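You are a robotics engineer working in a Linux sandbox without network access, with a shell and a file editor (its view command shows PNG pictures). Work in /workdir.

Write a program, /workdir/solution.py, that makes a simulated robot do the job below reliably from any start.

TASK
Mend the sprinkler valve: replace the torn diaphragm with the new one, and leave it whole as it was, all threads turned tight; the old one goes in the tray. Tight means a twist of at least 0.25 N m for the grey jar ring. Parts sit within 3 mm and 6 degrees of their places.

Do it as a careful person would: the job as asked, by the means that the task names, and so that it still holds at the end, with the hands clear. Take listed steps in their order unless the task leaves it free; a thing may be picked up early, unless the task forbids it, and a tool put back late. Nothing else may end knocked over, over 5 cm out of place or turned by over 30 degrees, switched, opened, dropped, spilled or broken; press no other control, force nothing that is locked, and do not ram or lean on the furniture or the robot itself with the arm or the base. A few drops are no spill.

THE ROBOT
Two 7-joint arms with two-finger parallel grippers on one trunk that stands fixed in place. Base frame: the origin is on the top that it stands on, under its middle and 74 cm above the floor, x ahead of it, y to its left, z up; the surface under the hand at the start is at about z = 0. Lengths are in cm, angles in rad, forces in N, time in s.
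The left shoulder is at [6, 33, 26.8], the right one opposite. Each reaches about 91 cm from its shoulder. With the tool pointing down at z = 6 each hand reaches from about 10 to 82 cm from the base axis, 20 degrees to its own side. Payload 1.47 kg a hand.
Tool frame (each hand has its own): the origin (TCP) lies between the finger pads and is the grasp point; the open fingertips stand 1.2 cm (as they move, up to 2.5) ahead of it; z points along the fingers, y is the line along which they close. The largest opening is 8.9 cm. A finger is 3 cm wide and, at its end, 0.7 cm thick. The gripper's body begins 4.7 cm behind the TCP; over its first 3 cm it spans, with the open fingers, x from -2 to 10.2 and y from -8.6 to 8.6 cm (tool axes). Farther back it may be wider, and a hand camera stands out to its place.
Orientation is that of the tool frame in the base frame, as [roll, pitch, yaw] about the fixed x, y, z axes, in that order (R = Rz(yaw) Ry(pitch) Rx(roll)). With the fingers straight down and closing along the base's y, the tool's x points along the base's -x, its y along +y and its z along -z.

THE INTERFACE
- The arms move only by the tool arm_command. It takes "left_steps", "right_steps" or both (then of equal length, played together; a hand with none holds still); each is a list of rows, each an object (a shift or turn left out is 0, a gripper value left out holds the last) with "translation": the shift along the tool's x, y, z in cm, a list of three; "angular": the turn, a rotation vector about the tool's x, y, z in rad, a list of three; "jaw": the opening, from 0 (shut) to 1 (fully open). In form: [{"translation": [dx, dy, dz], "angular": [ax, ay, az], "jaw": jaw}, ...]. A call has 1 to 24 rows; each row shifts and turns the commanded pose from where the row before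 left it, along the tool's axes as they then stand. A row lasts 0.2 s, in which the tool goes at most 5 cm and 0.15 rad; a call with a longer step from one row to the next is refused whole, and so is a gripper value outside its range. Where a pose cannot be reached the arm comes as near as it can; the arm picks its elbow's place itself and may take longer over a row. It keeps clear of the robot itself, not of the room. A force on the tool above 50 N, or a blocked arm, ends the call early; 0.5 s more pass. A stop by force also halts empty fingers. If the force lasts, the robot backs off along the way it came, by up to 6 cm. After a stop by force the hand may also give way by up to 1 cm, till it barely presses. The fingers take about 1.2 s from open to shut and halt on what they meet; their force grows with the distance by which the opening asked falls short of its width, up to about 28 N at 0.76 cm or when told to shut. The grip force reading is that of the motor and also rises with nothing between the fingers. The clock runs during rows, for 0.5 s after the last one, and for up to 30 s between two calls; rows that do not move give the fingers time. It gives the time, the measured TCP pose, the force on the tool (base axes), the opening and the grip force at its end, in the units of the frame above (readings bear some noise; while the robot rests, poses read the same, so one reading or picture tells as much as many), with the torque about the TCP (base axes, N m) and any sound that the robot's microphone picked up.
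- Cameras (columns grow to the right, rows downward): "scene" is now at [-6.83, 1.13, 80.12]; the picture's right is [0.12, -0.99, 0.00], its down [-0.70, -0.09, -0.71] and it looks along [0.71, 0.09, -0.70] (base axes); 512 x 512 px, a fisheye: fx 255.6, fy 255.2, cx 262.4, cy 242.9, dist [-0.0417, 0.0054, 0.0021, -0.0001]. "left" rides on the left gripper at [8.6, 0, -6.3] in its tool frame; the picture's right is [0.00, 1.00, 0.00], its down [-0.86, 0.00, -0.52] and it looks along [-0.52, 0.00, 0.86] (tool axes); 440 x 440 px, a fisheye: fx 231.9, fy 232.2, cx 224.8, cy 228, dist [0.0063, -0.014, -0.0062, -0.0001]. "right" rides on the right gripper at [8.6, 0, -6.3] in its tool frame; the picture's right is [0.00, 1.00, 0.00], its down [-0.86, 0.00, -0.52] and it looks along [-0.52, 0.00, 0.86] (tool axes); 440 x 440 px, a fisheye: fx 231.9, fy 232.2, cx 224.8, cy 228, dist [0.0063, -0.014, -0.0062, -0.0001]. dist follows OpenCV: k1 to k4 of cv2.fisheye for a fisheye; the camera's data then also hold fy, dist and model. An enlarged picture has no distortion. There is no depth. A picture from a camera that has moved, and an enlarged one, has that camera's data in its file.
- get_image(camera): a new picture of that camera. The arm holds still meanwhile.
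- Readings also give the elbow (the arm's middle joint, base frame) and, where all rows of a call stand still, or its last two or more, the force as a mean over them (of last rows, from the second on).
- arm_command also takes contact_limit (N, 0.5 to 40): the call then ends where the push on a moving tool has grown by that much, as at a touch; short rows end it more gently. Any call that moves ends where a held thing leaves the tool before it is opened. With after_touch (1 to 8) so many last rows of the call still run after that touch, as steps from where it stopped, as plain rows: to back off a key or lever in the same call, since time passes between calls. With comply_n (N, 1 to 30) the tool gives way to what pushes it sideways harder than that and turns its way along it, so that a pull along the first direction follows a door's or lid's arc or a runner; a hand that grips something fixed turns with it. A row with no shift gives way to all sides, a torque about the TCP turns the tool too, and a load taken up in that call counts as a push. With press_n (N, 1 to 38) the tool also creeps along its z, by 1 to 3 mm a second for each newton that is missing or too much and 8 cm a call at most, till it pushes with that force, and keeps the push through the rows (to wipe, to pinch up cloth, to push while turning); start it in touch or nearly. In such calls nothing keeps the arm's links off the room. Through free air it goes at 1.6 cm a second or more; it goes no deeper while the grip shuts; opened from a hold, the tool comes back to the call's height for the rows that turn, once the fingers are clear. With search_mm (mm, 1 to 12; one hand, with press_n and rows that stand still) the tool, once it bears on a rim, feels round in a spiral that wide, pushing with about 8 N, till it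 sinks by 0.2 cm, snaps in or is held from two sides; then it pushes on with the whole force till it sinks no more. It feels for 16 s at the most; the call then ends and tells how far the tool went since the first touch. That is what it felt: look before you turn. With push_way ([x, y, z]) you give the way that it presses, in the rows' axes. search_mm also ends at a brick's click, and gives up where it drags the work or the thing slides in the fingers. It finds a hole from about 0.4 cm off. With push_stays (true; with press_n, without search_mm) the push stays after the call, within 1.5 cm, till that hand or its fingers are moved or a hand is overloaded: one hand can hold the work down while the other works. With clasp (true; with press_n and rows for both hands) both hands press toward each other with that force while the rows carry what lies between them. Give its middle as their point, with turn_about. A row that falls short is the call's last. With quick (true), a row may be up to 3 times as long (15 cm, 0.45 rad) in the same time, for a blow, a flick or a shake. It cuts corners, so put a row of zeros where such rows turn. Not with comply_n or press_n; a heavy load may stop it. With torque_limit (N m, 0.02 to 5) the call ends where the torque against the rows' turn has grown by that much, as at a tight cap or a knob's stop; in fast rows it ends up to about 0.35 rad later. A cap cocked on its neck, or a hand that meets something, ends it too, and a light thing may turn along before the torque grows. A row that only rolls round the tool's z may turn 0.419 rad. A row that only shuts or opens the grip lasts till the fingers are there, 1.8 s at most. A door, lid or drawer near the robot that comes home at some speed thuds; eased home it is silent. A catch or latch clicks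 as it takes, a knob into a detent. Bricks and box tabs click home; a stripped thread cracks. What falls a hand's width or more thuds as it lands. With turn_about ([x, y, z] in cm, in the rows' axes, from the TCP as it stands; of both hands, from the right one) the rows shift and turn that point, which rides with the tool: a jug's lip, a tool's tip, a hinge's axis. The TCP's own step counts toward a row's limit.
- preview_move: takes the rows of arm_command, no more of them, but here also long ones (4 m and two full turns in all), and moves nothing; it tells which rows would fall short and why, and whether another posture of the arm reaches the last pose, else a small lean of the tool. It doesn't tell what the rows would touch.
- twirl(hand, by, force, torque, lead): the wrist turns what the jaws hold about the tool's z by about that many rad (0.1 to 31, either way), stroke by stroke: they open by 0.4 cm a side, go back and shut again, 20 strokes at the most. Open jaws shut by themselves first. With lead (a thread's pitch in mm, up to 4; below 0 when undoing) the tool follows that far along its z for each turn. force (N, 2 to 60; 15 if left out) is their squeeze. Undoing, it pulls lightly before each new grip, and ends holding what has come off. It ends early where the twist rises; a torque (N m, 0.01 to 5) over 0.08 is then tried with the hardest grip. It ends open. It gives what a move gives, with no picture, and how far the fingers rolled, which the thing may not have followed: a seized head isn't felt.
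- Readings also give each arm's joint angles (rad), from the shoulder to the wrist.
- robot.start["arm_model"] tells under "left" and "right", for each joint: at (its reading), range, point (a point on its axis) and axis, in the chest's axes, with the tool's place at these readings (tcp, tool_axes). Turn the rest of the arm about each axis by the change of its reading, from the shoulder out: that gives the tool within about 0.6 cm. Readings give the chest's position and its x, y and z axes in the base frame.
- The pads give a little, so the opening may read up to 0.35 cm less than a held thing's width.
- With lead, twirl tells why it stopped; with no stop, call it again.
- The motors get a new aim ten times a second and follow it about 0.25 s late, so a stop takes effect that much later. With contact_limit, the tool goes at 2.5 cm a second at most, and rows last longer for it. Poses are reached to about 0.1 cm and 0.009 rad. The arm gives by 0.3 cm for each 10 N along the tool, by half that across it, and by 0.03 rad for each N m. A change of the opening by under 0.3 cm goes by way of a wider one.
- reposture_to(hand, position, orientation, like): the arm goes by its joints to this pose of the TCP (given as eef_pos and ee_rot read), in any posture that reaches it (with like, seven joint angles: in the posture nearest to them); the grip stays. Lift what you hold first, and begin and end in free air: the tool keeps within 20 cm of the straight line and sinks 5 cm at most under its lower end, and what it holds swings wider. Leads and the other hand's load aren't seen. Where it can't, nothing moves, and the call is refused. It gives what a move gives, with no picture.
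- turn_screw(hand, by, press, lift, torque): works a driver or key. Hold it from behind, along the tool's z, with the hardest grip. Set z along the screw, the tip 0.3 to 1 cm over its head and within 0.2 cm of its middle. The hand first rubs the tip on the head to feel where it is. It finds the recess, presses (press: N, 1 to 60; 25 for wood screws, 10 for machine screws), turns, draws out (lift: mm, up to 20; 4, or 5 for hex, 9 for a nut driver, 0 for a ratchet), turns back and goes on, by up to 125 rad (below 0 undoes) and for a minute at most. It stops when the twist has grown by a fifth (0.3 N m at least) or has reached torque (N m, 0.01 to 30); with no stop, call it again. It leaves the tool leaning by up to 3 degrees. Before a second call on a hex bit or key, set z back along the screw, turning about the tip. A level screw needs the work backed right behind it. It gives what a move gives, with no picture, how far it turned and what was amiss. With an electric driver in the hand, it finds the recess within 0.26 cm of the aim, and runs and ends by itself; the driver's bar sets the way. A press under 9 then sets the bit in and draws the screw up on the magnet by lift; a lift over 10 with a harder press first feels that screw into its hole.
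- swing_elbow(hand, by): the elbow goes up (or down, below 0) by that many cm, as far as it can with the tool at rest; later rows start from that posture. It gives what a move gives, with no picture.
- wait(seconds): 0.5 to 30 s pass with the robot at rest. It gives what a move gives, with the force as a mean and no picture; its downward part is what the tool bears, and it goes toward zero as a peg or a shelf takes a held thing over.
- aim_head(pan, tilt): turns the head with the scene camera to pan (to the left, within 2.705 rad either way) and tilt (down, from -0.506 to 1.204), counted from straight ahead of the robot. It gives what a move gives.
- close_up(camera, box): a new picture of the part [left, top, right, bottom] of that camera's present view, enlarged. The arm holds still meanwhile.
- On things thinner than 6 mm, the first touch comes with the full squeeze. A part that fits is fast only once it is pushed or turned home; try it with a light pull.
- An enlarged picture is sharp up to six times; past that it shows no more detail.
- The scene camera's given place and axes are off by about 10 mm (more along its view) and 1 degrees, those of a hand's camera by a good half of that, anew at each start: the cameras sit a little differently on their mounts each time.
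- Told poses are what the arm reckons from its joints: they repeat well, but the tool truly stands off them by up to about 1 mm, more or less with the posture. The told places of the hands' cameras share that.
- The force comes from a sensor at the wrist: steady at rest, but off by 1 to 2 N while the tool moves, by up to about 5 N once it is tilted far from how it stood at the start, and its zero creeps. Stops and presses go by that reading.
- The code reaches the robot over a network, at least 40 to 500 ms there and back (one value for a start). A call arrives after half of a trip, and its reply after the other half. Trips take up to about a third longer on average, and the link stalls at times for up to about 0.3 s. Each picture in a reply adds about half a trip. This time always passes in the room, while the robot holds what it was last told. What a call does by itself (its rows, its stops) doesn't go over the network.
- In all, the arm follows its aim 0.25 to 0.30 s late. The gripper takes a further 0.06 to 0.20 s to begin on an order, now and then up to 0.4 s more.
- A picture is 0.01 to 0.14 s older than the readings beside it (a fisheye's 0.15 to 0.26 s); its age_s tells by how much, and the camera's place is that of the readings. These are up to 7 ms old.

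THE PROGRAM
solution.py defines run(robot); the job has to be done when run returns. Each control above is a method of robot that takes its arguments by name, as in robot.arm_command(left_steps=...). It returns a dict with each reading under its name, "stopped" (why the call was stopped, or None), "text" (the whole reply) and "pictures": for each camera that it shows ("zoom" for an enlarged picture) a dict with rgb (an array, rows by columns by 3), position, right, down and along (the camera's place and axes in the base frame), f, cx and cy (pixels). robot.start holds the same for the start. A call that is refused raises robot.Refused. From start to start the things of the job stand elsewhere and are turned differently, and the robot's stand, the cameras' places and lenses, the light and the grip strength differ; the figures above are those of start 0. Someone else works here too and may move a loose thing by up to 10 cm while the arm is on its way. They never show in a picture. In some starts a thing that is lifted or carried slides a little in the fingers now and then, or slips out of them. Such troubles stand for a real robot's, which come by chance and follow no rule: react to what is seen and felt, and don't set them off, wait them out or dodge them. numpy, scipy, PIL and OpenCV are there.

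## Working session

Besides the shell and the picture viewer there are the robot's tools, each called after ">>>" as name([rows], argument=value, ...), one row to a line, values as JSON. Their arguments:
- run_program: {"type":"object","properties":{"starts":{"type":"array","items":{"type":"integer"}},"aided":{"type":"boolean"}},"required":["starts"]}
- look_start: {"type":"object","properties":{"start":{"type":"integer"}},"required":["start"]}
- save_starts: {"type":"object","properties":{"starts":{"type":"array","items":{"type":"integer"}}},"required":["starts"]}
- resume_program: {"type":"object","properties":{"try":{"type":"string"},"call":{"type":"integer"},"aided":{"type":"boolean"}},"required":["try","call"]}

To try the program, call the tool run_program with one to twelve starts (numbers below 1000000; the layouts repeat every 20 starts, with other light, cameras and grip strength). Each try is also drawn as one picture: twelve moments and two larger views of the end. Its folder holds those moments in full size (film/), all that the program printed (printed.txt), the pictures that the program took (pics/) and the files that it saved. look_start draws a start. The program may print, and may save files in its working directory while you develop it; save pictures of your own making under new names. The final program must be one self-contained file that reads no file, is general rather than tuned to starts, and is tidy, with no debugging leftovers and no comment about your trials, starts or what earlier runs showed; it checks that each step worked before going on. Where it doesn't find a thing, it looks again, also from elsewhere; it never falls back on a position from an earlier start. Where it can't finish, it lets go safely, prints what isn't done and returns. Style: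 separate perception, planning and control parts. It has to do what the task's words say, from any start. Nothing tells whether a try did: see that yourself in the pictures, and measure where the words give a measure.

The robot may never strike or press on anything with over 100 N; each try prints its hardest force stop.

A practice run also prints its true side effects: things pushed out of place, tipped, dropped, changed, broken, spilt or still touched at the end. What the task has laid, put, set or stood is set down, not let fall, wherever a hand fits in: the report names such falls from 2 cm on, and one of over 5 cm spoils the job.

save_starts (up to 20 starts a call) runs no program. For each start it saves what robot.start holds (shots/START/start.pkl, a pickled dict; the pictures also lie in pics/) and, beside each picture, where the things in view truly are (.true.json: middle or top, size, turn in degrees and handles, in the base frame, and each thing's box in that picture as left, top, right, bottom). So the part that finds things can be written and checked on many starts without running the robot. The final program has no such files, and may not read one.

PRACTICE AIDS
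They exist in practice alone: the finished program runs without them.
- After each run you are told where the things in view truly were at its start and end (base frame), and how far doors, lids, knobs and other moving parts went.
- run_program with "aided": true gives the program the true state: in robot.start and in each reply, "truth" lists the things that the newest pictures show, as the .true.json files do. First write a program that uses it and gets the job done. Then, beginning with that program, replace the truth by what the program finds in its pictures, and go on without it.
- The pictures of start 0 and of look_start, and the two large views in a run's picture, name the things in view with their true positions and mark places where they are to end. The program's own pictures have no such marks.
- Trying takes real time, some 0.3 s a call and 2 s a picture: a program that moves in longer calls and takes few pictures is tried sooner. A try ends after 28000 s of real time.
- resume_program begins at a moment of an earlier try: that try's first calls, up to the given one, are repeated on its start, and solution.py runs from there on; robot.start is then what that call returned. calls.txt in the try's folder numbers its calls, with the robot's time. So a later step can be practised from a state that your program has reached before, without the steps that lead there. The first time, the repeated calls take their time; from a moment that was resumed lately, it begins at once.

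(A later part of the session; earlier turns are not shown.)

>>> run_program(starts=[112,113,114,115,116,117,118,119,120,121,122,123], aided=false)

```text
start 112: the program ran to its end; ended at 626 s after 364 calls; force stops 0; side effects: none; picture: runs/034_start112/film.png
truly, at the start (base frame, cm): new diaphragm middle [23.7, -4.3, 1.6], turned -105.0 degrees; green valve bonnet middle [32.5, 16.0, 11.1], turned -90.0 degrees; grey jar ring middle [32.5, 16.0, 8.7], turned -90.0 degrees; scrap tray top [36.7, -4.0, 0.4], turned -144.0 degrees; valve leaflet middle [58.7, 2.1, 13.3], turned -91.0 degrees; tray middle [36.7, -4.0, 1.2], turned -144.0 degrees; orange grommet middle [38.0, -20.0, 1.9], turned -90.0 degrees; saddle washer middle [32.5, -20.0, 1.7], turned -90.0 degrees; washer board middle [32.5, -20.0, 0.8], turned -90.0 degrees; saddle washer middle [27.0, -20.0, 1.7], turned -90.0 degrees; saddle bolt middle [38.5, -27.5, 1.5], turned -90.0 degrees; lower saddle half middle [27.5, -29.5, 1.0], turned -90.0 degrees
truly, at the end (base frame, cm): new diaphragm middle [32.5, 16.0, 8.7], turned -73.0 degrees; green valve bonnet middle [32.5, 16.0, 11.1], turned -90.0 degrees; grey jar ring middle [32.5, 16.0, 8.7], turned -76.0 degrees; torn diaphragm middle [36.8, -3.9, 2.0], turned -107.0 degrees; scrap tray top [36.7, -4.0, 0.4], turned -144.0 degrees; drilled pipe middle [42.6, -49.0, 2.5], turned -90.0 degrees; saddle leaflet middle [60.9, -49.0, 13.3], turned -90.0 degrees; pipe rest middle [42.5, -49.0, 1.1], turned -90.0 degrees; saddle outlet middle [27.5, -68.0, 2.2], turned -90.0 degrees; saddle bolt middle [38.5, -33.0, 1.5], turned -90.0 degrees
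The valve is mended and the torn diaphragm is in the tray.

start 113: the program ran to its end; ended at 543 s after 351 calls; force stops 0; side effects: none; picture: runs/034_start113/film.png
truly, at the start (base frame, cm): new diaphragm middle [24.1, -4.0, 1.6], turned -27.0 degrees; green valve bonnet middle [32.5, 6.0, 11.1], turned -90.0 degrees; grey jar ring middle [32.5, 6.0, 8.7], turned -90.0 degrees; scrap tray top [38.0, -17.5, 0.4], turned -90.0 degrees; tray middle [38.0, -17.5, 1.2], turned -90.0 degrees; valve leaflet middle [59.0, -2.0, 13.3], turned -81.0 degrees; orange grommet middle [38.0, -30.0, 1.9], turned -90.0 degrees; saddle washer middle [32.5, -30.0, 1.7], turned -90.0 degrees; saddle washer middle [27.0, -30.0, 1.7], turned -90.0 degrees; washer board middle [32.5, -30.0, 0.8], turned -90.0 degrees
truly, at the end (base frame, cm): new diaphragm middle [32.5, 6.0, 8.7], turned -37.0 degrees; green valve bonnet middle [32.5, 6.0, 11.1], turned -91.0 degrees; grey jar ring middle [32.5, 6.0, 8.7], turned -82.0 degrees; torn diaphragm middle [38.1, -17.5, 2.0], turned -45.0 degrees; scrap tray top [38.0, -17.5, 0.4], turned -90.0 degrees; saddle leaflet middle [60.9, -59.0, 13.3], turned -90.0 degrees; drilled pipe middle [42.6, -59.0, 2.5], turned -90.0 degrees; pipe rest middle [42.5, -59.0, 1.1], turned -90.0 degrees; saddle bolt middle [38.5, -43.0, 1.5], turned -90.0 degrees; saddle bolt middle [38.5, -37.5, 1.5], turned -90.0 degrees; lower saddle half middle [27.5, -39.5, 1.0], turned -90.0 degrees
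The valve is mended and the torn diaphragm is in the tray.

start 114: the program ran to its end; ended at 611 s after 385 calls; force stops 0; side effects: none; picture: runs/034_start114/film.png
truly, at the start (base frame, cm): new diaphragm middle [20.6, 5.8, 1.6], turned 32.0 degrees; green valve bonnet middle [27.5, 11.0, 11.1], turned -90.0 degrees; grey jar ring middle [27.5, 11.0, 8.7], turned -90.0 degrees; scrap tray top [33.0, -12.5, 0.4], turned -90.0 degrees; valve leaflet middle [48.8, 18.0, 13.3], turned -95.0 degrees; tray middle [33.0, -12.5, 1.2], turned -90.0 degrees; orange grommet middle [33.0, -25.0, 1.9], turned -90.0 degrees; saddle washer middle [27.5, -25.0, 1.7], turned -90.0 degrees; washer board middle [27.5, -25.0, 0.8], turned -90.0 degrees; saddle washer middle [22.0, -25.0, 1.7], turned -90.0 degrees; saddle bolt middle [33.5, -32.5, 1.5], turned -90.0 degrees; saddle bolt middle [33.5, -38.0, 1.5], turned -90.0 degrees; lower saddle half middle [22.5, -34.5, 1.0], turned -90.0 degrees
truly, at the end (base frame, cm): new diaphragm middle [27.5, 11.0, 8.7], turned 163.0 degrees; green valve bonnet middle [27.5, 11.0, 11.1], turned 155.0 degrees; grey jar ring middle [27.5, 11.0, 8.7], turned -154.0 degrees; torn diaphragm middle [33.1, -12.6, 2.0], turned -47.0 degrees; scrap tray top [33.0, -12.5, 0.4], turned -90.0 degrees; saddle leaflet middle [55.9, -54.0, 13.3], turned -90.0 degrees; drilled pipe middle [37.6, -54.0, 2.5], turned -90.0 degrees; pipe rest middle [37.5, -54.0, 1.1], turned -90.0 degrees; saddle bolt middle [33.5, -38.0, 1.5], turned -90.0 degrees; saddle bolt middle [33.5, -32.5, 1.5], turned -90.0 degrees; saddle outlet middle [22.5, -73.0, 2.2], turned -90.0 degrees; lower saddle half middle [22.5, -34.5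, 1.0], turned -90.0 degrees
The valve is mended and the torn diaphragm is in the tray.

start 115: the program ran to its end; ended at 641 s after 402 calls; force stops 0; side effects: none; picture: runs/034_start115/film.png
truly, at the start (base frame, cm): new diaphragm middle [12.7, -0.7, 1.6], turned 118.0 degrees; green valve bonnet middle [27.5, 11.0, 11.1], turned -90.0 degrees; grey jar ring middle [27.5, 11.0, 8.7], turned -90.0 degrees; scrap tray top [27.3, -7.6, 0.4], turned -164.0 degrees; valve leaflet middle [46.4, 17.6, 13.3], turned -87.0 degrees; tray middle [27.3, -7.6, 1.2], turned -164.0 degrees; orange grommet middle [33.0, -25.0, 1.9], turned -90.0 degrees; saddle washer middle [27.5, -25.0, 1.7], turned -90.0 degrees; saddle washer middle [22.0, -25.0, 1.7], turned -90.0 degrees; washer board middle [27.5, -25.0, 0.8], turned -90.0 degrees
truly, at the end (base frame, cm): new diaphragm middle [27.6, 11.0, 8.7], turned 136.0 degrees; green valve bonnet middle [27.5, 10.9, 11.1], turned -90.0 degrees; grey jar ring middle [27.5, 11.0, 8.7], turned -83.0 degrees; torn diaphragm middle [27.3, -7.5, 2.0], turned -114.0 degrees; scrap tray top [27.3, -7.6, 0.4], turned -164.0 degrees; saddle leaflet middle [55.9, -54.0, 13.3], turned -90.0 degrees; drilled pipe middle [37.6, -54.0, 2.5], turned -90.0 degrees; pipe rest middle [37.5, -54.0, 1.1], turned -90.0 degrees; saddle bolt middle [33.5, -38.0, 1.5], turned -90.0 degrees; saddle bolt middle [33.5, -32.5, 1.5], turned -90.0 degrees; saddle outlet middle [22.5, -73.0, 2.2], turned -90.0 degrees; lower saddle half middle [22.5, -34.5, 1.0], turned -90.0 degrees
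The valve is mended and the torn diaphragm is in the tray.

start 116: the program ran to its end; ended at 553 s after 372 calls; force stops 0; side effects: none; picture: runs/034_start116/film.png
truly, at the start (base frame, cm): new diaphragm middle [6.9, -12.4, 1.6], turned 36.0 degrees; green valve bonnet middle [22.5, 6.0, 11.1], turned -90.0 degrees; grey jar ring middle [22.5, 6.0, 8.7], turned -90.0 degrees; scrap tray top [27.5, -15.4, 0.4], turned -117.0 degrees; valve leaflet middle [50.3, 0.2, 13.3], turned -95.0 degrees; tray middle [27.5, -15.4, 1.2], turned -117.0 degrees; orange grommet middle [28.0, -30.0, 1.9], turned -90.0 degrees; saddle washer middle [22.5, -30.0, 1.7], turned -90.0 degrees; washer board middle [22.5, -30.0, 0.8], turned -90.0 degrees; saddle bolt middle [28.5, -37.5, 1.5], turned -90.0 degrees; saddle washer middle [17.0, -30.0, 1.7], turned -90.0 degrees
truly, at the end (base frame, cm): new diaphragm middle [22.5, 6.0, 8.7], turned 95.0 degrees; green valve bonnet middle [22.6, 6.0, 11.1], turned -90.0 degrees; grey jar ring middle [22.5, 6.0, 8.7], turned 34.0 degrees; torn diaphragm middle [27.7, -15.5, 2.0], turned -54.0 degrees; scrap tray top [27.5, -15.4, 0.4], turned -117.0 degrees; saddle leaflet middle [50.9, -59.0, 13.3], turned -90.0 degrees; drilled pipe middle [32.6, -59.0, 2.5], turned -90.0 degrees; pipe rest middle [32.5, -59.0, 1.1], turned -90.0 degrees; saddle bolt middle [28.5, -43.0, 1.5], turned -90.0 degrees; saddle bolt middle [28.5, -37.5, 1.5], turned -90.0 degrees
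The valve is mended and the torn diaphragm is in the tray.

start 117: the program ran to its end; ended at 615 s after 386 calls; force stops 0; side effects: none; picture: runs/034_start117/film.png
truly, at the start (base frame, cm): new diaphragm middle [21.4, -8.7, 1.6], turned -7.0 degrees; green valve bonnet middle [32.5, 6.0, 11.1], turned -90.0 degrees; grey jar ring middle [32.5, 6.0, 8.7], turned -90.0 degrees; scrap tray top [38.0, -17.5, 0.4], turned -90.0 degrees; valve leaflet middle [52.3, 11.6, 13.3], turned -90.0 degrees; tray middle [38.0, -17.5, 1.2], turned -90.0 degrees; orange grommet middle [38.0, -30.0, 1.9], turned -90.0 degrees; saddle washer middle [32.5, -30.0, 1.7], turned -90.0 degrees; saddle washer middle [27.0, -30.0, 1.7], turned -90.0 degrees; washer board middle [32.5, -30.0, 0.8], turned -90.0 degrees
truly, at the end (base frame, cm): new diaphragm middle [32.5, 6.0, 8.7], turned 16.0 degrees; green valve bonnet middle [32.5, 6.0, 11.1], turned 113.0 degrees; grey jar ring middle [32.5, 6.0, 8.7], turned -81.0 degrees; torn diaphragm middle [38.1, -17.6, 2.0], turned -45.0 degrees; scrap tray top [38.0, -17.5, 0.4], turned -90.0 degrees; saddle leaflet middle [60.9, -59.0, 13.3], turned -90.0 degrees; drilled pipe middle [42.6, -59.0, 2.5], turned -90.0 degrees; pipe rest middle [42.5, -59.0, 1.1], turned -90.0 degrees; saddle bolt middle [38.5, -43.0, 1.5], turned -90.0 degrees; saddle bolt middle [38.5, -37.5, 1.5], turned -90.0 degrees
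The valve is mended and the torn diaphragm is in the tray.

start 118: the program ran to its end; ended at 645 s after 372 calls; force stops 0; side effects: none; picture: runs/034_start118/film.png
truly, at the start (base frame, cm): new diaphragm middle [11.2, -2.3, 1.6], turned -122.0 degrees; green valve bonnet middle [27.5, 11.0, 11.1], turned -90.0 degrees; grey jar ring middle [27.5, 11.0, 8.7], turned -90.0 degrees; scrap tray top [25.0, -15.1, 0.4], turned 91.0 degrees; valve leaflet middle [47.2, 16.8, 13.3], turned -86.0 degrees; orange grommet middle [33.0, -25.0, 1.9], turned -90.0 degrees; tray middle [25.0, -15.1, 1.2], turned 91.0 degrees; saddle washer middle [27.5, -25.0, 1.7], turned -90.0 degrees; washer board middle [27.5, -25.0, 0.8], turned -90.0 degrees; saddle washer middle [22.0, -25.0, 1.7], turned -90.0 degrees; saddle bolt middle [33.5, -32.5, 1.5], turned -90.0 degrees; saddle bolt middle [33.5, -38.0, 1.5], turned -90.0 degrees
truly, at the end (base frame, cm): new diaphragm middle [27.5, 11.0, 8.7], turned -144.0 degrees; green valve bonnet middle [27.5, 11.0, 11.1], turned -46.0 degrees; grey jar ring middle [27.5, 11.0, 8.7], turned -85.0 degrees; torn diaphragm middle [25.1, -15.4, 2.0], turned -32.0 degrees; scrap tray top [25.0, -15.1, 0.4], turned 91.0 degrees; saddle leaflet middle [55.9, -54.0, 13.3], turned -90.0 degrees; drilled pipe middle [37.6, -54.0, 2.5], turned -90.0 degrees; pipe rest middle [37.5, -54.0, 1.1], turned -90.0 degrees; saddle bolt middle [33.5, -38.0, 1.5], turned -90.0 degrees; saddle bolt middle [33.5, -32.5, 1.5], turned -90.0 degrees; saddle outlet middle [22.5, -73.0, 2.2], turned -90.0 degrees; lower saddle half middle [22.5, -34.5, 1.0], turned -90.0 degrees
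The valve is mended and the torn diaphragm is in the tray.

start 119: the program ran to its end; ended at 711 s after 369 calls; force stops 0; side effects: none; picture: runs/034_start119/film.png
truly, at the start (base frame, cm): new diaphragm middle [11.7, 3.1, 1.6], turned -30.0 degrees; green valve bonnet middle [27.5, 16.0, 11.1], turned -90.0 degrees; grey jar ring middle [27.5, 16.0, 8.7], turned -90.0 degrees; scrap tray top [33.0, -7.5, 0.4], turned -90.0 degrees; tray middle [33.0, -7.5, 1.2], turned -90.0 degrees; orange grommet middle [33.0, -20.0, 1.9], turned -90.0 degrees; saddle washer middle [27.5, -20.0, 1.7], turned -90.0 degrees; saddle washer middle [22.0, -20.0, 1.7], turned -90.0 degrees; washer board middle [27.5, -20.0, 0.8], turned -90.0 degrees; valve leaflet middle [54.7, 15.0, 13.3], turned -98.0 degrees; saddle bolt middle [33.5, -27.5, 1.5], turned -90.0 degrees
truly, at the end (base frame, cm): new diaphragm middle [27.5, 16.0, 8.7], turned -61.0 degrees; green valve bonnet middle [27.6, 16.0, 11.1], turned -91.0 degrees; grey jar ring middle [27.5, 16.0, 8.7], turned 97.0 degrees; torn diaphragm middle [33.1, -7.5, 2.0], turned -51.0 degrees; scrap tray top [33.0, -7.5, 0.4], turned -90.0 degrees; saddle leaflet middle [55.9, -49.0, 13.3], turned -90.0 degrees; drilled pipe middle [37.6, -49.0, 2.5], turned -90.0 degrees; pipe rest middle [37.5, -49.0, 1.1], turned -90.0 degrees; saddle bolt middle [33.5, -33.0, 1.5], turned -90.0 degrees; saddle outlet middle [22.5, -68.0, 2.2], turned -90.0 degrees
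The valve is mended and the torn diaphragm is in the tray.

start 120: the program ran to its end; ended at 1072 s after 583 calls; force stops 0; side effects: none; picture: runs/034_start120/film.png
truly, at the start (base frame, cm): new diaphragm middle [17.5, 2.5, 1.6], turned 87.0 degrees; green valve bonnet middle [27.5, 11.0, 11.1], turned -90.0 degrees; grey jar ring middle [27.5, 11.0, 8.7], turned -90.0 degrees; scrap tray top [33.0, -12.5, 0.4], turned -90.0 degrees; valve leaflet middle [53.7, 2.7, 13.3], turned -91.0 degrees; tray middle [33.0, -12.5, 1.2], turned -90.0 degrees; orange grommet middle [33.0, -25.0, 1.9], turned -90.0 degrees; saddle washer middle [27.5, -25.0, 1.7], turned -90.0 degrees; washer board middle [27.5, -25.0, 0.8], turned -90.0 degrees; saddle washer middle [22.0, -25.0, 1.7], turned -90.0 degrees; saddle bolt middle [33.5, -32.5, 1.5], turned -90.0 degrees
truly, at the end (base frame, cm): new diaphragm middle [27.5, 11.0, 8.7], turned 117.0 degrees; green valve bonnet middle [27.5, 11.1, 11.1], turned -108.0 degrees; grey jar ring middle [27.5, 11.0, 8.7], turned 52.0 degrees; torn diaphragm middle [33.5, -12.3, 2.0], turned -46.0 degrees; scrap tray top [33.0, -12.5, 0.4], turned -90.0 degrees; saddle leaflet middle [55.9, -54.0, 13.3], turned -90.0 degrees; drilled pipe middle [37.6, -54.0, 2.5], turned -90.0 degrees; pipe rest middle [37.5, -54.0, 1.1], turned -90.0 degrees; saddle bolt middle [33.5, -38.0, 1.5], turned -90.0 degrees; saddle bolt middle [33.5, -32.5, 1.5], turned -90.0 degrees; saddle outlet middle [22.5, -73.0, 2.2], turned -90.0 degrees; lower saddle half middle [22.5, -34.5, 1.0], turned -90.0 degrees
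put in the spring: the spring did not go in
put in the spring: the spring did not go in
The valve is mended and the torn diaphragm is in the tray.

start 121: the program ran to its end; ended at 627 s after 374 calls; force stops 0; side effects: none; picture: runs/034_start121/film.png
truly, at the start (base frame, cm): new diaphragm middle [12.1, -5.1, 1.6], turned -21.0 degrees; green valve bonnet middle [32.5, 11.0, 11.1], turned -90.0 degrees; grey jar ring middle [32.5, 11.0, 8.7], turned -90.0 degrees; scrap tray top [34.1, -15.8, 0.4], turned 171.0 degrees; tray middle [34.1, -15.8, 1.2], turned 171.0 degrees; orange grommet middle [38.0, -25.0, 1.9], turned -90.0 degrees; saddle washer middle [32.5, -25.0, 1.7], turned -90.0 degrees; washer board middle [32.5, -25.0, 0.8], turned -90.0 degrees; saddle washer middle [27.0, -25.0, 1.7], turned -90.0 degrees; saddle bolt middle [38.5, -32.5, 1.5], turned -90.0 degrees; valve leaflet middle [51.7, 12.9, 13.3], turned -93.0 degrees; lower saddle half middle [27.5, -34.5, 1.0], turned -90.0 degrees; saddle bolt middle [38.5, -38.0, 1.5], turned -90.0 degrees
truly, at the end (base frame, cm): new diaphragm middle [32.6, 11.0, 8.7], turned 20.0 degrees; green valve bonnet middle [32.5, 11.0, 11.1], turned -91.0 degrees; grey jar ring middle [32.5, 11.0, 8.7], turned -75.0 degrees; torn diaphragm middle [34.2, -15.7, 2.0], turned -140.0 degrees; scrap tray top [34.1, -15.8, 0.4], turned 171.0 degrees; drilled pipe middle [42.6, -54.0, 2.5], turned -90.0 degrees; saddle leaflet middle [60.9, -54.0, 13.3], turned -90.0 degrees; pipe rest middle [42.5, -54.0, 1.1], turned -90.0 degrees; saddle bolt middle [38.5, -38.0, 1.5], turned -90.0 degrees; saddle bolt middle [38.5, -32.5, 1.5], turned -90.0 degrees; saddle outlet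 middle [27.5, -73.0, 2.2], turned -90.0 degrees; lower saddle half middle [27.5, -34.5, 1.0], turned -90.0 degrees; orange grommet middle [38.0, -25.0, 1.9], turned -90.0 degrees
The valve is mended and the torn diaphragm is in the tray.

start 122: the program ran to its end; ended at 527 s after 360 calls; force stops 0; side effects: none; picture: runs/034_start122/film.png
truly, at the start (base frame, cm): new diaphragm middle [8.5, 6.4, 1.6], turned 159.0 degrees; green valve bonnet middle [27.5, 16.0, 11.1], turned -90.0 degrees; grey jar ring middle [27.5, 16.0, 8.7], turned -90.0 degrees; scrap tray top [17.5, -6.9, 0.4], turned 148.0 degrees; valve leaflet middle [46.4, 21.7, 13.3], turned -80.0 degrees; orange grommet middle [33.0, -20.0, 1.9], turned -90.0 degrees
truly, at the end (base frame, cm): new diaphragm middle [27.5, 16.0, 8.7], turned -168.0 degrees; green valve bonnet middle [27.5, 16.0, 11.1], turned -91.0 degrees; grey jar ring middle [27.5, 16.0, 8.7], turned -78.0 degrees; torn diaphragm middle [17.8, -7.1, 2.0], turned -169.0 degrees; scrap tray top [17.5, -6.9, 0.4], turned 148.0 degrees; saddle leaflet middle [55.9, -49.0, 13.3], turned -90.0 degrees; drilled pipe middle [37.6, -49.0, 2.5], turned -90.0 degrees; pipe rest middle [37.5, -49.0, 1.1], turned -90.0 degrees; valve leaflet middle [46.4, 21.7, 13.3], turned -80.0 degrees; saddle bolt middle [33.5, -33.0, 1.5], turned -90.0 degrees; saddle outlet middle [22.5, -68.0, 2.2], turned -90.0 degrees
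The valve is mended and the torn diaphragm is in the tray.

start 123: the program ran to its end; ended at 577 s after 367 calls; force stops 0; side effects: none; picture: runs/034_start123/film.png
truly, at the start (base frame, cm): new diaphragm middle [18.6, 4.7, 1.6], turned 42.0 degrees; green valve bonnet middle [27.5, 16.0, 11.1], turned -90.0 degrees; grey jar ring middle [27.5, 16.0, 8.7], turned -90.0 degrees; scrap tray top [33.0, -7.5, 0.4], turned -90.0 degrees; valve leaflet middle [54.7, 20.3, 13.3], turned -85.0 degrees; tray middle [33.0, -7.5, 1.2], turned -90.0 degrees; orange grommet middle [33.0, -20.0, 1.9], turned -90.0 degrees; saddle washer middle [27.5, -20.0, 1.7], turned -90.0 degrees
truly, at the end (base frame, cm): new diaphragm middle [27.5, 16.0, 8.7], turned 41.0 degrees; green valve bonnet middle [27.5, 16.0, 11.1], turned -91.0 degrees; grey jar ring middle [27.5, 16.0, 8.7], turned 93.0 degrees; torn diaphragm middle [33.0, -7.4, 2.0], turned -51.0 degrees; scrap tray top [33.0, -7.5, 0.4], turned -90.0 degrees; saddle leaflet middle [55.9, -49.0, 13.3], turned -90.0 degrees; drilled pipe middle [37.6, -49.0, 2.5], turned -90.0 degrees; pipe rest middle [37.5, -49.0, 1.1], turned -90.0 degrees; saddle bolt middle [33.5, -33.0, 1.5], turned -90.0 degrees; saddle outlet middle [22.5, -68.0, 2.2], turned -90.0 degrees
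The valve is mended and the torn diaphragm is in the tray.
```

```bash
cd /workdir && sed -n 1,620p solution.py
```

```text
"""Replaces the torn diaphragm of a jar-top sprinkler valve.

The ring is unscrewed; ring, bonnet and spring are put on the mat; the torn diaphragm goes into
the tray; the new one, the spring, the bonnet and the ring go back in, and the ring is tightened.
Lengths are in cm and angles in rad. A pose is a 4 x 4 matrix, in the base frame unless noted.
"""
from collections import Counter, namedtuple
from functools import partial

import cv2
import numpy as np
from scipy import ndimage
from scipy.optimize import least_squares
from scipy.spatial.transform import Rotation


class Trouble(Exception):
    """A step did not work out."""


# ======================================================================================
# Geometry
# ======================================================================================

def frame(position=(0, 0, 0), axes=np.eye(3)):
    pose = np.eye(4)
    pose[:3, :3], pose[:3, 3] = axes, position
    return pose


def turn(x=0.0, y=0.0, z=0.0):
    """The rotation that has the given rotation vector."""
    return cv2.Rodrigues(np.array([x, y, z], float))[0]


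def angle_between(a, b):
    return np.arctan2(np.linalg.norm(np.cross(a, b)), np.dot(a, b))


def tipping(a, b):
    """The least rotation that takes the direction a to the direction b."""
    pivot = np.cross(a, b)
    return turn(*pivot / max(np.linalg.norm(pivot), 1e-9) * angle_between(a, b))


def inverse(pose):
    return frame(-pose[:3, :3].T @ pose[:3, 3], pose[:3, :3].T)


def transform(pose, points):
    return np.asarray(points) @ pose[:3, :3].T + pose[:3, 3]


def shifted(pose, x=0.0, y=0.0, z=0.0):
    return frame(pose[:3, 3] + [x, y, z], pose[:3, :3])


def at_height(pose, z):
    return shifted(pose, z=z - pose[2, 3])


def wrap(angle):
    return (angle + np.pi) % (2 * np.pi) - np.pi


def downward(heading, tilt=0.0):
    """Tool axes with the fingers pointing down and the camera on the side of `heading`; a tilt raises the camera."""
    return turn(z=heading) @ np.diag([1.0, -1.0, -1.0]) @ turn(y=tilt)


def heading_of(pose):
    return np.arctan2(pose[0, 1], -pose[1, 1])


def is_tilted(tool):
    return abs(tool[2, 0]) > 0.3


def lean_of(pose):
    """The angle between a pose's z axis and the upright."""
    return np.arccos(np.clip(pose[2, 2], -1, 1))


def apart(a, b):
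    """The level distance between two poses."""
    return np.hypot(*(a[:2, 3] - b[:2, 3]))


def middle_of(shape, pose):
    return transform(pose, [0, 0, shape.height / 2])


def bottom_of(shape, pose):
    return transform(pose, shape.hull)[:, 2].min()


def are_alike(shape, a, b, distance):
    """Whether two poses put a shape at the same place, within a distance, and point it the same way."""
    near = np.linalg.norm(middle_of(shape, a) - middle_of(shape, b)) < distance
    return near and angle_between(a[:3, 2], b[:3, 2]) < 0.25


def resting(shape, axes, point):
    """The pose of a shape that has the given axes and lies on a surface, with its middle over a point of it."""
    pose = frame(axes=axes)
    return shifted(pose, *(point - np.r_[middle_of(shape, pose)[:2], bottom_of(shape, pose)]))


def lattice(*axes):
    return np.stack(np.meshgrid(*axes, indexing='ij'), -1)


# ======================================================================================
# Models of the parts and of the hand
# ======================================================================================

class Lathe:
    """A body of revolution about z, given by its (radius, z) profile.

    `rims` are the corners of the profile that show as edges; `walls` are the pieces
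    (radius, z, radius, z) of the profile whose silhouettes show.
    """
    CELL = 0.02
    SPACING = 0.2

    def __init__(self, profile, rims, walls):
        self.profile, self.walls = np.array(profile, float), walls
        self.radius, self.height = self.profile.max(0)
        section = np.zeros((int(self.height / self.CELL) + 12, int(self.radius / self.CELL) + 16), np.uint8)
        corners = np.round(self.profile / self.CELL + 5).astype(np.int32)
        corners[self.profile[:, 0] == 0, 0] = 0
        self.section = cv2.erode(cv2.fillPoly(section, [corners], 1), np.ones((5, 5), np.uint8)) > 0
        self.rims, self.rim_tangents = self.circles(self.profile[rims], self.SPACING)
        self.hull = self.circles(self.profile, 0.5)[0]

    @staticmethod
    def circles(corners, spacing):
        points, tangents = [], []
        for radius, z in corners[corners[:, 0] > 0]:
            a = np.linspace(0, 2 * np.pi, max(24, int(2 * np.pi * radius / spacing)), endpoint=False)
            points.append(np.c_[radius * np.cos(a), radius * np.sin(a), 0 * a + z])
            tangents.append(np.c_[-np.sin(a), np.cos(a), 0 * a])
        return np.vstack(points), np.vstack(tangents)

    def contains(self, points):
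        row = np.clip(points[..., 2] / self.CELL + 5.5, 0, self.section.shape[0] - 1)
        column = np.minimum(np.hypot(points[..., 0], points[..., 1]) / self.CELL + 5.5, self.section.shape[1] - 1)
        return self.section[row.astype(int), column.astype(int)]

    def edges(self, eye):
        """Points and tangents of the lines that can show as edges from `eye`."""
        points, tangents = [self.rims], [self.rim_tangents]
        for r0, z0, r1, z1 in self.walls:
            slope = (r1 - r0) / (z1 - z0)
            cosine = (r0 + slope * (eye[2] - z0)) / max(np.hypot(eye[0], eye[1]), 1e-6)
            if abs(cosine) > 0.8:
                continue
            z = np.arange(z0 + self.SPACING / 2, z1, self.SPACING)
            radius = r0 + slope * (z - z0)
            for a in np.arctan2(eye[1], eye[0]) + np.arccos(cosine) * np.array([1, -1]):
                points.append(np.c_[radius * np.cos(a), radius * np.sin(a), z])
                tangents.append(np.tile([slope * np.cos(a), slope * np.sin(a), 1], (len(z), 1)))
        return np.vstack(points), np.vstack(tangents)


class Coil:
    """A right-handed coil spring with closed ends, standing on z = 0."""

    def __init__(self, radius, wire, height, turns):
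        self.wire, self.radius, self.height = wire, radius + wire, height
        t = np.linspace(0, turns, 25 * turns)
        end, closed = 1.12 * wire, 3.75 * wire
        z = np.interp(t, [0, 1, turns - 1, turns], [end, closed, height - closed, height - end])
        self.line = np.c_[radius * np.cos(2 * np.pi * t), radius * np.sin(2 * np.pi * t), z]
        self.tangents = np.gradient(self.line, axis=0)
        self.tangents /= np.linalg.norm(self.tangents, axis=1, keepdims=True)
        self.profile = np.array([[self.radius, 0], [self.radius, height]])
        self.hull = Lathe.circles(self.profile, 0.5)[0]

    def contains(self, points):
        return np.zeros(points.shape[:-1], bool)

    def edges(self, eye):
        across = np.cross(self.tangents, eye - self.line)
        across *= self.wire / np.linalg.norm(across, axis=1, keepdims=True)
        points = np.vstack([self.line + across, self.line - across])
        rays = (eye - points) / np.linalg.norm(eye - points, axis=1, keepdims=True)
        offsets = self.line - points[:, None]
        ahead = np.einsum('ijk,ik->ij', offsets, rays)
        behind_wire = (ahead > 0.25) & ((offsets ** 2).sum(2) - ahead ** 2 < (1.5 * self.wire) ** 2)
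        seen = ~behind_wire.any(1)
        return points[seen], np.vstack([self.tangents, self.tangents])[seen]


class Plate:
    """The top of a box that stands on z = 0."""

    def __init__(self, length, width, height):
        corners = np.array([[-1, -1], [1, -1], [1, 1], [-1, 1], [-1, -1]]) * [length / 2, width / 2]
        sides = [np.linspace(a, b, int(np.hypot(*(b - a)) / 0.4))[2:-2] for a, b in zip(corners, corners[1:])]
        self.points = np.pad(np.vstack(sides), ((0, 0), (0, 1)), constant_values=height)
        self.tangents = np.pad(np.vstack([np.gradient(side, axis=0) for side in sides]), ((0, 0), (0, 1)))

    def contains(self, points):
        return np.zeros(points.shape[:-1], bool)

    def edges(self, eye):
        return self.points, self.tangents


class Stack:
    """Shapes on a common axis, each with the height of its foot."""

    def __init__(self, layers):
        self.layers = layers
        self.height = max(foot + shape.height for shape, foot in layers)

    def contains(self, points):
        return np.any([shape.contains(points - [0, 0, foot]) for shape, foot in self.layers], axis=0)

    def edges(self, eye):
        found = [(shape.edges(eye - [0, 0, foot]), foot) for shape, foot in self.layers if isinstance(shape, Lathe)]
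        return np.vstack([e[0] + [0, 0, foot] for e, foot in found]), np.vstack([e[1] for e, _ in found])


class Fingers:
    """The hand at a given opening, in the tool frame."""

    def __init__(self, gap):
        self.gap = gap
        self.tip = np.interp(gap, [0, 2.5, 5.8, 7.5, 8.9], [2.45, 2.4, 2.0, 1.65, 1.2])

    def contains(self, points):
        out, back = np.abs(points[..., 1]) - self.gap / 2, self.tip - points[..., 2]
        thickness = np.where(back > 1, 1.6 + np.clip(1.8 * (back - 3.5), 0, 3.6), 0.85)
        return (np.abs(points[..., 0]) < 1.56) & (out > -0.06) & (out < thickness) & (back > -0.1)

    def underside(self):
        """Points on the fingers, their links, the palm, the camera and the wrist."""
        half, flare = self.gap / 2, np.linspace(0, 2.1, 6)
        pieces = [lattice(np.linspace(-1.5, 1.5, 5), [half, half + 0.7], [self.tip]),
                  lattice(np.linspace(-1.5, 1.5, 5), [half + 1.2], [self.tip - 1]),
                  *[np.c_[0 * flare + x, half + 1.3 + 1.8 * flare, self.tip - 3.8 - flare] for x in (-0.8, 0.8)],
                  lattice([-2.2, 0, 2.2], np.linspace(0, 5.2, 5), [-4.7]),
                  lattice(np.linspace(6, 10.4, 4), [0, 2.2], [-4.7]),
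                  lattice([-5.8, -4], [0, 2], [-7.5]),
                  lattice([-5.5, 0, 5.5], [0, 5.5], [-13, -21, -29])]
        side = np.vstack([piece.reshape(-1, 3) for piece in pieces])
        return np.vstack([side, side * [1, -1, 1]])


RING_SHAPE = Lathe([(2.55, 0), (2.85, 0), (2.85, 1.85), (2.715, 2), (1.93, 2), (1.875, 1.93), (1.82, 1.76),
                    (2.55, 1.76)], rims=[0, 3, 4, 5, 6], walls=[(2.92, 0.1, 2.92, 1.8)])
BONNET_SHAPE = Lathe([(0, 2.6), (1.4, 2.6), (1.55, 0), (2.05, 0), (2.05, 0.64), (2.42, 0.64), (2.42, 1), (1.81, 1.03),
                      (1.655, 2.8), (1.4, 3.05), (1.2, 3.05), (1.2, 5.5), (1.05, 5.7), (0, 5.7)],
                     rims=[2, 3, 5, 6, 7, 8, 11, 12], walls=[(1.81, 1.03, 1.655, 2.8), (1.2, 4.1, 1.2, 5.5)])
SPRING_SHAPE = Coil(radius=0.758, wire=0.08, height=2.2, turns=6)
DIAPHRAGM_SHAPE = Lathe([(0, 0), (1.1, 0), (1.1, 0.88), (2.06, 0.9), (2.06, 1.15), (1.85, 1.15), (1.78, 1.3),
                         (1.7, 1.15), (1.37, 1.15), (1.37, 1.4), (0.6, 1.4), (0.6, 3.07), (0.455, 3.2), (0, 3.2)],
                        rims=[1, 3, 4, 9, 10, 11, 12], walls=[(0.6, 1.4, 0.6, 3.07), (1.1, 0, 1.1, 0.88)])
COLOURED = Lathe.circles(np.array([[1.0, 1.4], [0.6, 2.2], [0.6, 2.8], [0.3, 3.2]]), 0.2)[0]    # its plate and stem
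BODY_SHAPE = Lathe([(0, 0), (1.5, 0), (1.5, 6), (2.4, 6.9), (2.4, 8.9), (2.36, 8.96), (2.215, 8.96), (2.14, 8.8),
                    (2.14, 8.03), (1.75, 8.03), (1.75, 6.5), (0, 6.5)],
                   rims=[5, 6, 7, 8], walls=[(2.4, 7.5, 2.4, 8.8)])

# seat: height of the foot in the valve; entry: how much higher it first meets its guide;
# grip: height of the TCP over the foot; width: the opening that holds it; squeeze: the opening asked for;
# belt: between which heights it is taken, at its widest, when it has toppled;
# rests: the leans at which it can lie on a table.
Part = namedtuple('Part', 'name shape seat entry grip width squeeze belt rests')
RING = Part('jar ring', RING_SHAPE, 8.45, 1.1, 2.5, 5.8, 0.0, (0.5, 1.4), (0, np.pi / 2, np.pi))
BONNET = Part('bonnet', BONNET_SHAPE, 8.35, 0.65, 5.55, 2.44, 0.0, (0.8, 0.85), (0, 1.83, np.pi))
SPRING = Part('spring', SPRING_SHAPE, 8.5, 1.8, 3.1, 1.68, 1.3, (0.35, 1.85), (0, np.pi / 2))
TORN = Part('torn diaphragm', DIAPHRAGM_SHAPE, 7.1, 1.0, 4.45, 1.2, 0.0, (1.0, 1.05), (0, 0.75, 2.22))
NEW = TORN._replace(name='new diaphragm')

RING_HOME = 7.7             # height of the ring's foot when it is screwed down
PITCH = 0.25
BOARD = (26.0, 8.6, 1.6)    # length, width and height of the valve's board
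PIPES = (25.0, 4.8, 6.6)    # the room that the pipes take up on it
TRAY = (11.0, 9.0, 2.4)
TRAY_FLOOR = 0.4

MAX_GAP = 8.9
TILTS = (-0.53, 0.96)       # how far the hand may tilt at the table, with its camera down and up
SLIDE = 2.2                 # how far a held part may slide along the fingers
WRIST = 25.0                # how far behind the TCP the wrist lies
SHOULDERS = {'left': np.array([6.0, 33.0]), 'right': np.array([6.0, -33.0])}
MAST = [(-1.0, (9.0, 9.0, 5.0)), (1.7, (11.4, 5.0, 11.0)), (-1.0, (6.0, 5.4, 45.0))]    # boxes: middle x and size
NOMINAL_MOUNT = frame([8.6, 0, -6.3], turn(y=-0.5439) @ turn(z=np.pi / 2))


# ======================================================================================
# Perception
# ======================================================================================

EDGE_CONTRAST = 0.04    # the gradient of log colour at which an edge counts half
PROPPED = 0.3           # how much an edge under a part typically tips it
SEEN = {RING: 0.53, BONNET: 0.53, SPRING: 0.47, TORN: 0.45, NEW: 0.45}     # the least support for a sighting

Sighting = namedtuple('Sighting', 'pose support')


def camera_pose(picture):
    return frame(picture['position'], np.c_[picture['right'], picture['down'], picture['along']])


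def direction_bins(normals, count):
    return np.round(np.arctan2(normals[:, 1], normals[:, 0]) * count / np.pi).astype(int) % count


class View:
    """An enlarged (pinhole) picture with its camera's pose and, for a hand camera, the hand's."""

    def __init__(self, picture, camera, tool=None, gap=MAX_GAP):
        self.rgb, self.f = picture['rgb'], picture['f']
        self.centre = np.array([picture['cx'], picture['cy']])
        self.camera, self.tool = camera, tool
        self.screens = [] if tool is None else [(Fingers(gap), tool)]
        colour = cv2.GaussianBlur(np.log(self.rgb.astype(np.float32) + 14), (0, 0), 1.1)
        grey = colour.mean(2, keepdims=True)
        colour = grey + 2.5 * (colour - grey)
        self.gradients = [cv2.Sobel(colour, cv2.CV_32F, dx, 1 - dx, scale=1 / 8) for dx in (1, 0)]
        self.oriented = None

    def reduced(self, factor):
        """The same view with fewer pixels."""
        rgb = cv2.resize(self.rgb, None, fx=factor, fy=factor, interpolation=cv2.INTER_AREA)
        cx, cy = (self.centre + 0.5) * factor - 0.5
        view = View({'rgb': rgb, 'f': self.f * factor, 'cx': cx, 'cy': cy}, self.camera)
        view.screens = self.screens
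        return view

    def project(self, points, camera=None):
        local = transform(inverse(self.camera if camera is None else camera), points)
< truncated lines 337-344 >
...camera), point)[2]

    def in_sight(self, points, screens, eye):
        """Which points are hidden neither by the fingers nor by any of some placed shapes close to them."""
        rays = (eye - points) / np.linalg.norm(eye - points, axis=1, keepdims=True)
        steps = np.r_[np.arange(0.06, 1, 0.08), np.arange(1, 8, 0.15)]
        path = points[:, None] + rays[:, None] * steps[:, None]
        return ~np.any([screen.contains(transform(inverse(where), path)).any(1)
                        for screen, where in [*screens, *self.screens]], axis=0)

    def outline(self, shape, pose, screens=(), camera=None):
        """The visible edge points of a placed shape, with their pixels and normals."""
        camera = self.camera if camera is None else camera
        eye = camera[:3, 3]
        points, tangents = shape.edges(transform(inverse(pose), eye))
        placed = transform(pose, points)
        pixels = self.project(placed, camera)
        seen = self.shows(pixels) & self.in_sight(placed, [(shape, pose), *screens], eye)
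        along = self.project(transform(pose, points + 0.01 * tangents), camera) - pixels
        along /= np.linalg.norm(along, axis=1, keepdims=True) + 1e-9
        return points[seen], pixels[seen], np.c_[-along[:, 1], along[:, 0]][seen]

    def screened(self, points, screens=()):
        """Which points the fingers, or what they hold, hide."""
        rays = points - self.camera[:3, 3]
        rays = rays / np.linalg.norm(rays, axis=-1, keepdims=True)
        hidden = np.zeros(points.shape[:-1], bool)
        for distance in np.arange(6, 16, 0.25):
            for screen, where in [*screens, *self.screens]:
                hidden |= screen.contains(transform(inverse(where), self.camera[:3, 3] + distance * rays))
        return ndimage.binary_dilation(hidden, iterations=3)

    @staticmethod
    def edge_strength(gx, gy, nx, ny):
        across = np.linalg.norm(gx * nx + gy * ny, axis=-1)
        return np.maximum(0, across - np.linalg.norm(gy * nx - gx * ny, axis=-1))

    def nearest_edges(self, pixels, normals, reach):
        """For each pixel, how far along its normal the likeliest edge lies, and that edge's weight."""
        steps = np.arange(-np.ceil(1.5 * reach) - 1, np.ceil(1.5 * reach) + 1.1, 0.5)
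        probes = (pixels[:, None] + steps[:, None] * normals[:, None]).astype(np.float32)
        gx, gy = (cv2.remap(g, probes, None, cv2.INTER_LINEAR) for g in self.gradients)
        strength = self.edge_strength(gx, gy, normals[:, 0, None, None], normals[:, 1, None, None])
        before, here, after = strength[:, :-2], strength[:, 1:-1], strength[:, 2:]
        weight = ((here >= before) & (here > after)) * here / (here + EDGE_CONTRAST)
        best = np.arange(len(pixels)), (weight * np.exp(-0.5 * (steps[1:-1] / reach) ** 2)).argmax(1)
        bend = np.minimum(before[best] - 2 * here[best] + after[best], -1e-9)
        return steps[1:-1][best[1]] + 0.5 * np.clip(0.5 * (before[best] - after[best]) / bend, -0.5, 0.5), weight[best]

    def support(self, shape, pose, screens=()):
        """The share of a placed shape's visible edges that the picture bears out; all directions count alike."""
        _, pixels, normals = self.outline(shape, pose, screens)
        if len(pixels) < 20:
            return 0.0
        offsets, weights = self.nearest_edges(pixels, normals, 1.0)
        found = np.minimum(1, weights / 0.3) * (np.abs(offsets) < 1.2)
        bins = direction_bins(normals, 4)
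        return float(np.mean(np.bincount(bins, found, 4) / np.maximum(8, np.bincount(bins, minlength=4))))

    def best_shift(self, pixels, normals, reach):
        """The shift of an outline, within `reach` pixels, that covers the most edges; and how well."""
        margin = 200
        if self.oriented is None:
            self.oriented = []
            for a in np.arange(8, dtype=np.float32) * np.float32(np.pi / 8):
                strength = self.edge_strength(*self.gradients, np.cos(a), np.sin(a))
                strength = cv2.dilate(strength / (strength + EDGE_CONTRAST), np.ones((3, 3), np.uint8))
                self.oriented.append(np.pad(strength, margin))
        reach = 2 * int(min(reach, margin) / 2)
        votes = np.zeros((reach + 1, reach + 1), np.float32)
        for (u, v), k in zip(np.round(pixels).astype(int) + margin, direction_bins(normals, 8)):
            votes += self.oriented[k][v - reach:v + reach + 1:2, u - reach:u + reach + 1:2]
        row, column = np.unravel_index(votes.argmax(), votes.shape)
        return 2 * np.array([column, row]) - reach, votes.max() / max(len(pixels), 40)

    def colours(self, points):
        """Masks of mat, wood, red and blue at a grid of points, and of those that are in the picture."""
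        pixels = self.project(points).astype(np.float32)
        rgb = cv2.remap(cv2.GaussianBlur(self.rgb, (0, 0), 0.8), pixels, None, cv2.INTER_LINEAR)
        red, green, blue = np.moveaxis(np.log(rgb.astype(np.float32) + 6), -1, 0)
        shown = self.shows(pixels)
        over_red, over_blue = green - red, green - blue
        greenish = shown & (np.minimum(over_red, over_blue) > 0.07)
        tint = [np.median(c[greenish]) if greenish.sum() > 50 else 0.2 for c in (over_red, over_blue)]
        redder, bluer = tint[0] - over_red, tint[1] - over_blue
        return {'shown': shown,
                'mat': shown & (redder < 0.55 * tint[0]) & (bluer < 0.65 * tint[1]),
                'wood': shown & (redder > 0.2) & (redder < 0.6) & (bluer < 0.02),
                'red': shown & (redder > 0.42) & (bluer > 0.02),
                'blue': shown & (bluer > 0.45) & (redder < 0.1)}


def fit_edges(shape, views, place, spread, values=None, reaches=(5, 3, 2, 1.5), screens=()):
    """Adjusts some values till a shape's edges lie on those of the views.

    place(values, view) gives the poses of the camera and of the shape; `spread` is how far
    each value is expected to be from zero.
    """
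    values = np.zeros(len(spread)) if values is None else values
    for reach in reaches:
        matches = []
        for view in views:
            camera, pose = place(values, view)
            points, pixels, normals = view.outline(shape, pose, screens, camera)
            if len(points):
                offsets, weights = view.nearest_edges(pixels, normals, reach)
                matches.append((view, points, pixels + offsets[:, None] * normals, weights[:, None] * normals))

        def misfit(trial):
            errors = [trial / spread * 0.25]
            for view, points, targets, normals in matches:
                camera, pose = place(trial, view)
                errors.append(((view.project(transform(pose, points), camera) - targets) * normals).sum(1))
            return np.concatenate(errors)

        values = least_squares(misfit, values, x_scale=spread, loss='cauchy', f_scale=reach / 4, max_nfev=12).x
    return values


def slide_onto(view, shape, pose, reach, screens=()):
    """A pose moved level by up to `reach` to where its outline covers the most edges; and how well."""
    points, pixels, normals = view.outline(shape, pose, screens)
    if len(points) < 20:
        return pose, 0.0
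    middle = transform(pose, points.mean(0))
    shift, votes = view.best_shift(pixels, normals, reach * view.scale(middle))
    ray = view.camera[:3, :3] @ np.r_[(view.project(middle) + shift - view.centre) / view.f, 1]
    eye = view.camera[:3, 3]
    return shifted(pose, *(eye + ray * (middle[2] - eye[2]) / ray[2] - middle)), votes


LEVEL = np.array([0.5, 0.5, 1e-4, 1e-5, 1e-5, 1.0])     # spreads for a thing that stands on a known surface
FREE = np.array([0.5, 0.5, 0.5, 0.15, 0.15, 1.0])


def refine(views, shape, pose, spread=LEVEL, screens=(), reaches=(5, 3, 2, 1.5), axes=np.eye(3)):
    """The pose near the given one that fits the views best.

    `spread` is how far it may shift along the three `axes`, tip about its own x and y, and spin about its own z.
    """
    spin = 1.0 if isinstance(shape, (Coil, Plate)) else 0.0

    def moved(values):
        return frame(pose[:3, 3] + axes @ values[:3], pose[:3, :3] @ turn(*values[3:5]) @ turn(z=spin * values[5]))

    found = moved(fit_edges(shape, views, lambda values, view: (view.camera, moved(values)),
                            np.array(spread, float), None, reaches, screens))
    return Sighting(found, np.mean([view.support(shape, found, screens) for view in views]))


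def locate(view, shape, guesses, reach, spread=LEVEL, screens=(), spins=8):
    """Looks for a shape within `reach` of any of the guessed poses."""
    if isinstance(shape, Coil):
        guesses = [guess @ frame(axes=turn(z=a)) for guess in guesses for a in np.arange(spins) * 2 * np.pi / spins]
    tries = sorted((slide_onto(view, shape, guess, reach, screens) for guess in guesses), key=lambda t: -t[1])
    sightings = []
    for pose, _ in tries[:3]:
        pose = slide_onto(view, shape, pose, 0.4, screens)[0]
        sightings.append(refine([view], shape, pose, spread, screens))
    return max(sightings, key=lambda sighting: sighting.support)


def locate_tumbled(view, part, point, reach, screens):
    """Looks within `reach` of a point on a surface for a part; gives a sighting for each way it can lie."""
    shape = part.shape
    coarse = view.reduced(min(1.0, 45 / (np.hypot(shape.radius, shape.height / 2) * view.scale(point))))
    propped = [rest + extra for rest in part.rests for extra in (-PROPPED, PROPPED) if 0 < rest + extra < np.pi]
    for lean in (*part.rests, *propped):
        guesses = [resting(shape, turn(z=yaw) @ turn(y=lean), point)
                   for yaw in np.arange(0, 2 * np.pi, 0.26 / max(np.sin(lean), 0.04))]
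        spread = [0.5, 0.5, 1e-4, 0.15 * np.sin(lean) + 1e-5, 0.15 if lean in propped else 1e-5, 1.0]
        rough = locate(coarse, shape, guesses, reach, spread, screens, spins=2).pose
        yield locate(view, shape, [rough], 0.4, FREE, screens)


def best_placed(view, shape, poses, screens):
    """That of some poses whose outline covers the most edges."""
    return max(poses, key=lambda pose: view.best_shift(*view.outline(shape, pose, screens)[1:], 2)[1])


def triangulate(first, second, shape, pose, screens):
    """Takes a pose seen in one view along its line of sight to where a second view bears it out, and fits both."""
    ray = middle_of(shape, pose) - first.camera[:3, 3]
    slides = [shifted(pose, *ray / np.linalg.norm(ray) * depth) for depth in np.arange(-2.5, 2.5, 0.1)]
    return refine([first, second], shape, best_placed(second, shape, slides, screens), FREE, screens, (8, 5, 3, 2, 1.5))


def grounded(view, shape, pose, floor):
    """A sighted pose slid along the line of sight onto a surface, where it is close to lying on that."""
    ray = middle_of(shape, pose) - view.camera[:3, 3]
    drop = floor - bottom_of(shape, pose)
    if abs(drop) > 0.45:
        return pose
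    pose = shifted(pose, *ray * drop / ray[2])
    return frame([*middle_of(shape, pose)[:2], floor]) if lean_of(pose) < 0.1 else pose


def track_held(view, shape, expected, screens):
    """Finds a held shape, which may have slid along the fingers or been pushed askew."""
    axes = view.tool[:3, :3]
    slides = [shifted(expected, *axes[:, 2] * depth) for depth in np.arange(-1.0, SLIDE, 0.05)]
    likeliest = best_placed(view, shape, slides, screens)
    slid = refine([view], shape, likeliest, [1e-4, 0.1, 0.5, 1e-5, 1e-5, 1], screens, axes=axes)
    middle = frame([0, 0, shape.height / 2])
    tipped = [slid.pose @ middle @ frame(axes=turn(*slid.pose[:3, :3].T @ axes[:, 1] * a)) @ inverse(middle)
              for a in (0, -0.15, 0.15, -0.3, 0.3)]
    askew = locate(view, shape, tipped, 1.0, FREE, screens, spins=1)
    return askew if askew.support > slid.support + 0.05 else slid


class Calibration:
    """Finds a hand camera's mount and the valve's axis together, from views of the valve."""
    SPREAD = np.array([0.7, 0.7, 0.7, 0.012, 0.012, 0.012, 2.0, 2.0])

    def __init__(self, shape, guess):
        self.shape, self.guess = shape, guess
        self.values = np.zeros(8)
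        self.views, self.anchors = [], []

    def mount(self, values=None):
        values = self.values if values is None else values
        return NOMINAL_MOUNT @ frame(values[:3], turn(*values[3:6]))

    def valve(self, values=None):
        return shifted(self.guess, *(self.values if values is None else values)[6:])

    def place(self, values, view):
        return view.tool @ self.mount(values), self.valve(values)

    def add(self, view, reach):
        """Takes in a view in which the valve may be up to `reach` off its expected place."""
        view.camera = self.place(self.values, view)[0]
        tries = [slide_onto(view, self.shape, shifted(self.valve(), z=z), reach) for z in (-1, 0, 1)]
        pose = slide_onto(view, self.shape, max(tries, key=lambda t: t[1])[0], 0.5)[0]
        pose = refine([view], self.shape, pose, [0.5, 0.5, 1, 0.02, 0.02, 1], reaches=(6, 4, 3, 2)).pose
        if view.support(self.shape, pose) < 0.4:
            return False
        points = view.outline(self.shape, pose)[0][::10]
        self.views.append(view)
        self.anchors.append((points, view.project(transform(pose, points))))

        def misfit(values):
            errors = [values / self.SPREAD]
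            for seen, (local, pixels) in zip(self.views, self.anchors):
                camera, valve = self.place(values, seen)
                errors.append(0.3 * (seen.project(transform(valve, local), camera) - pixels).ravel())
            return np.concatenate(errors)

        self.values = least_squares(misfit, self.values, x_scale=self.SPREAD).x
        return True

    def finish(self):
        """Fits all views at once and gives the support of each."""
        self.values = fit_edges(self.shape, self.views, self.place, self.SPREAD, self.values, (4, 3, 2, 1.5))
        for view in self.views:
            view.camera = self.place(self.values, view)[0]
        return [view.support(self.shape, self.valve()) for view in self.views]


def inside_box(points, pose, size, margin=0.0):
    """Which points lie over a level rectangle."""
    local = np.abs((points[..., :2] - pose[:2, 3]) @ pose[:2, :2])
    return (local[..., 0] < size[0] / 2 + margin) & (local[..., 1] < size[1] / 2 + margin)


def find_rectangle(points, filled, edged, size):
    """The pose of the rectangle that best fits a top-down grid of evidence, and a score up to 1.

    `filled` is 1 where the thing's colour shows, -1 where it doesn't and 0 where that is unknown;
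    `edged` is the same for the colour that is wanted just inside the rectangle's border.
    """
    cell = points[1, 0, 0] - points[0, 0, 0]
    half = int((np.hypot(*size[:2]) / 2 + 1.5) / cell)
    patch = lattice(*[np.arange(-half, half + 1) * cell] * 2)

    def best_at(angle):
        pose = frame(axes=turn(z=angle))
        core, body, around = (inside_box(patch, pose, size, m).astype(np.float32) for m in (-1.2, 0, 1.2))
```

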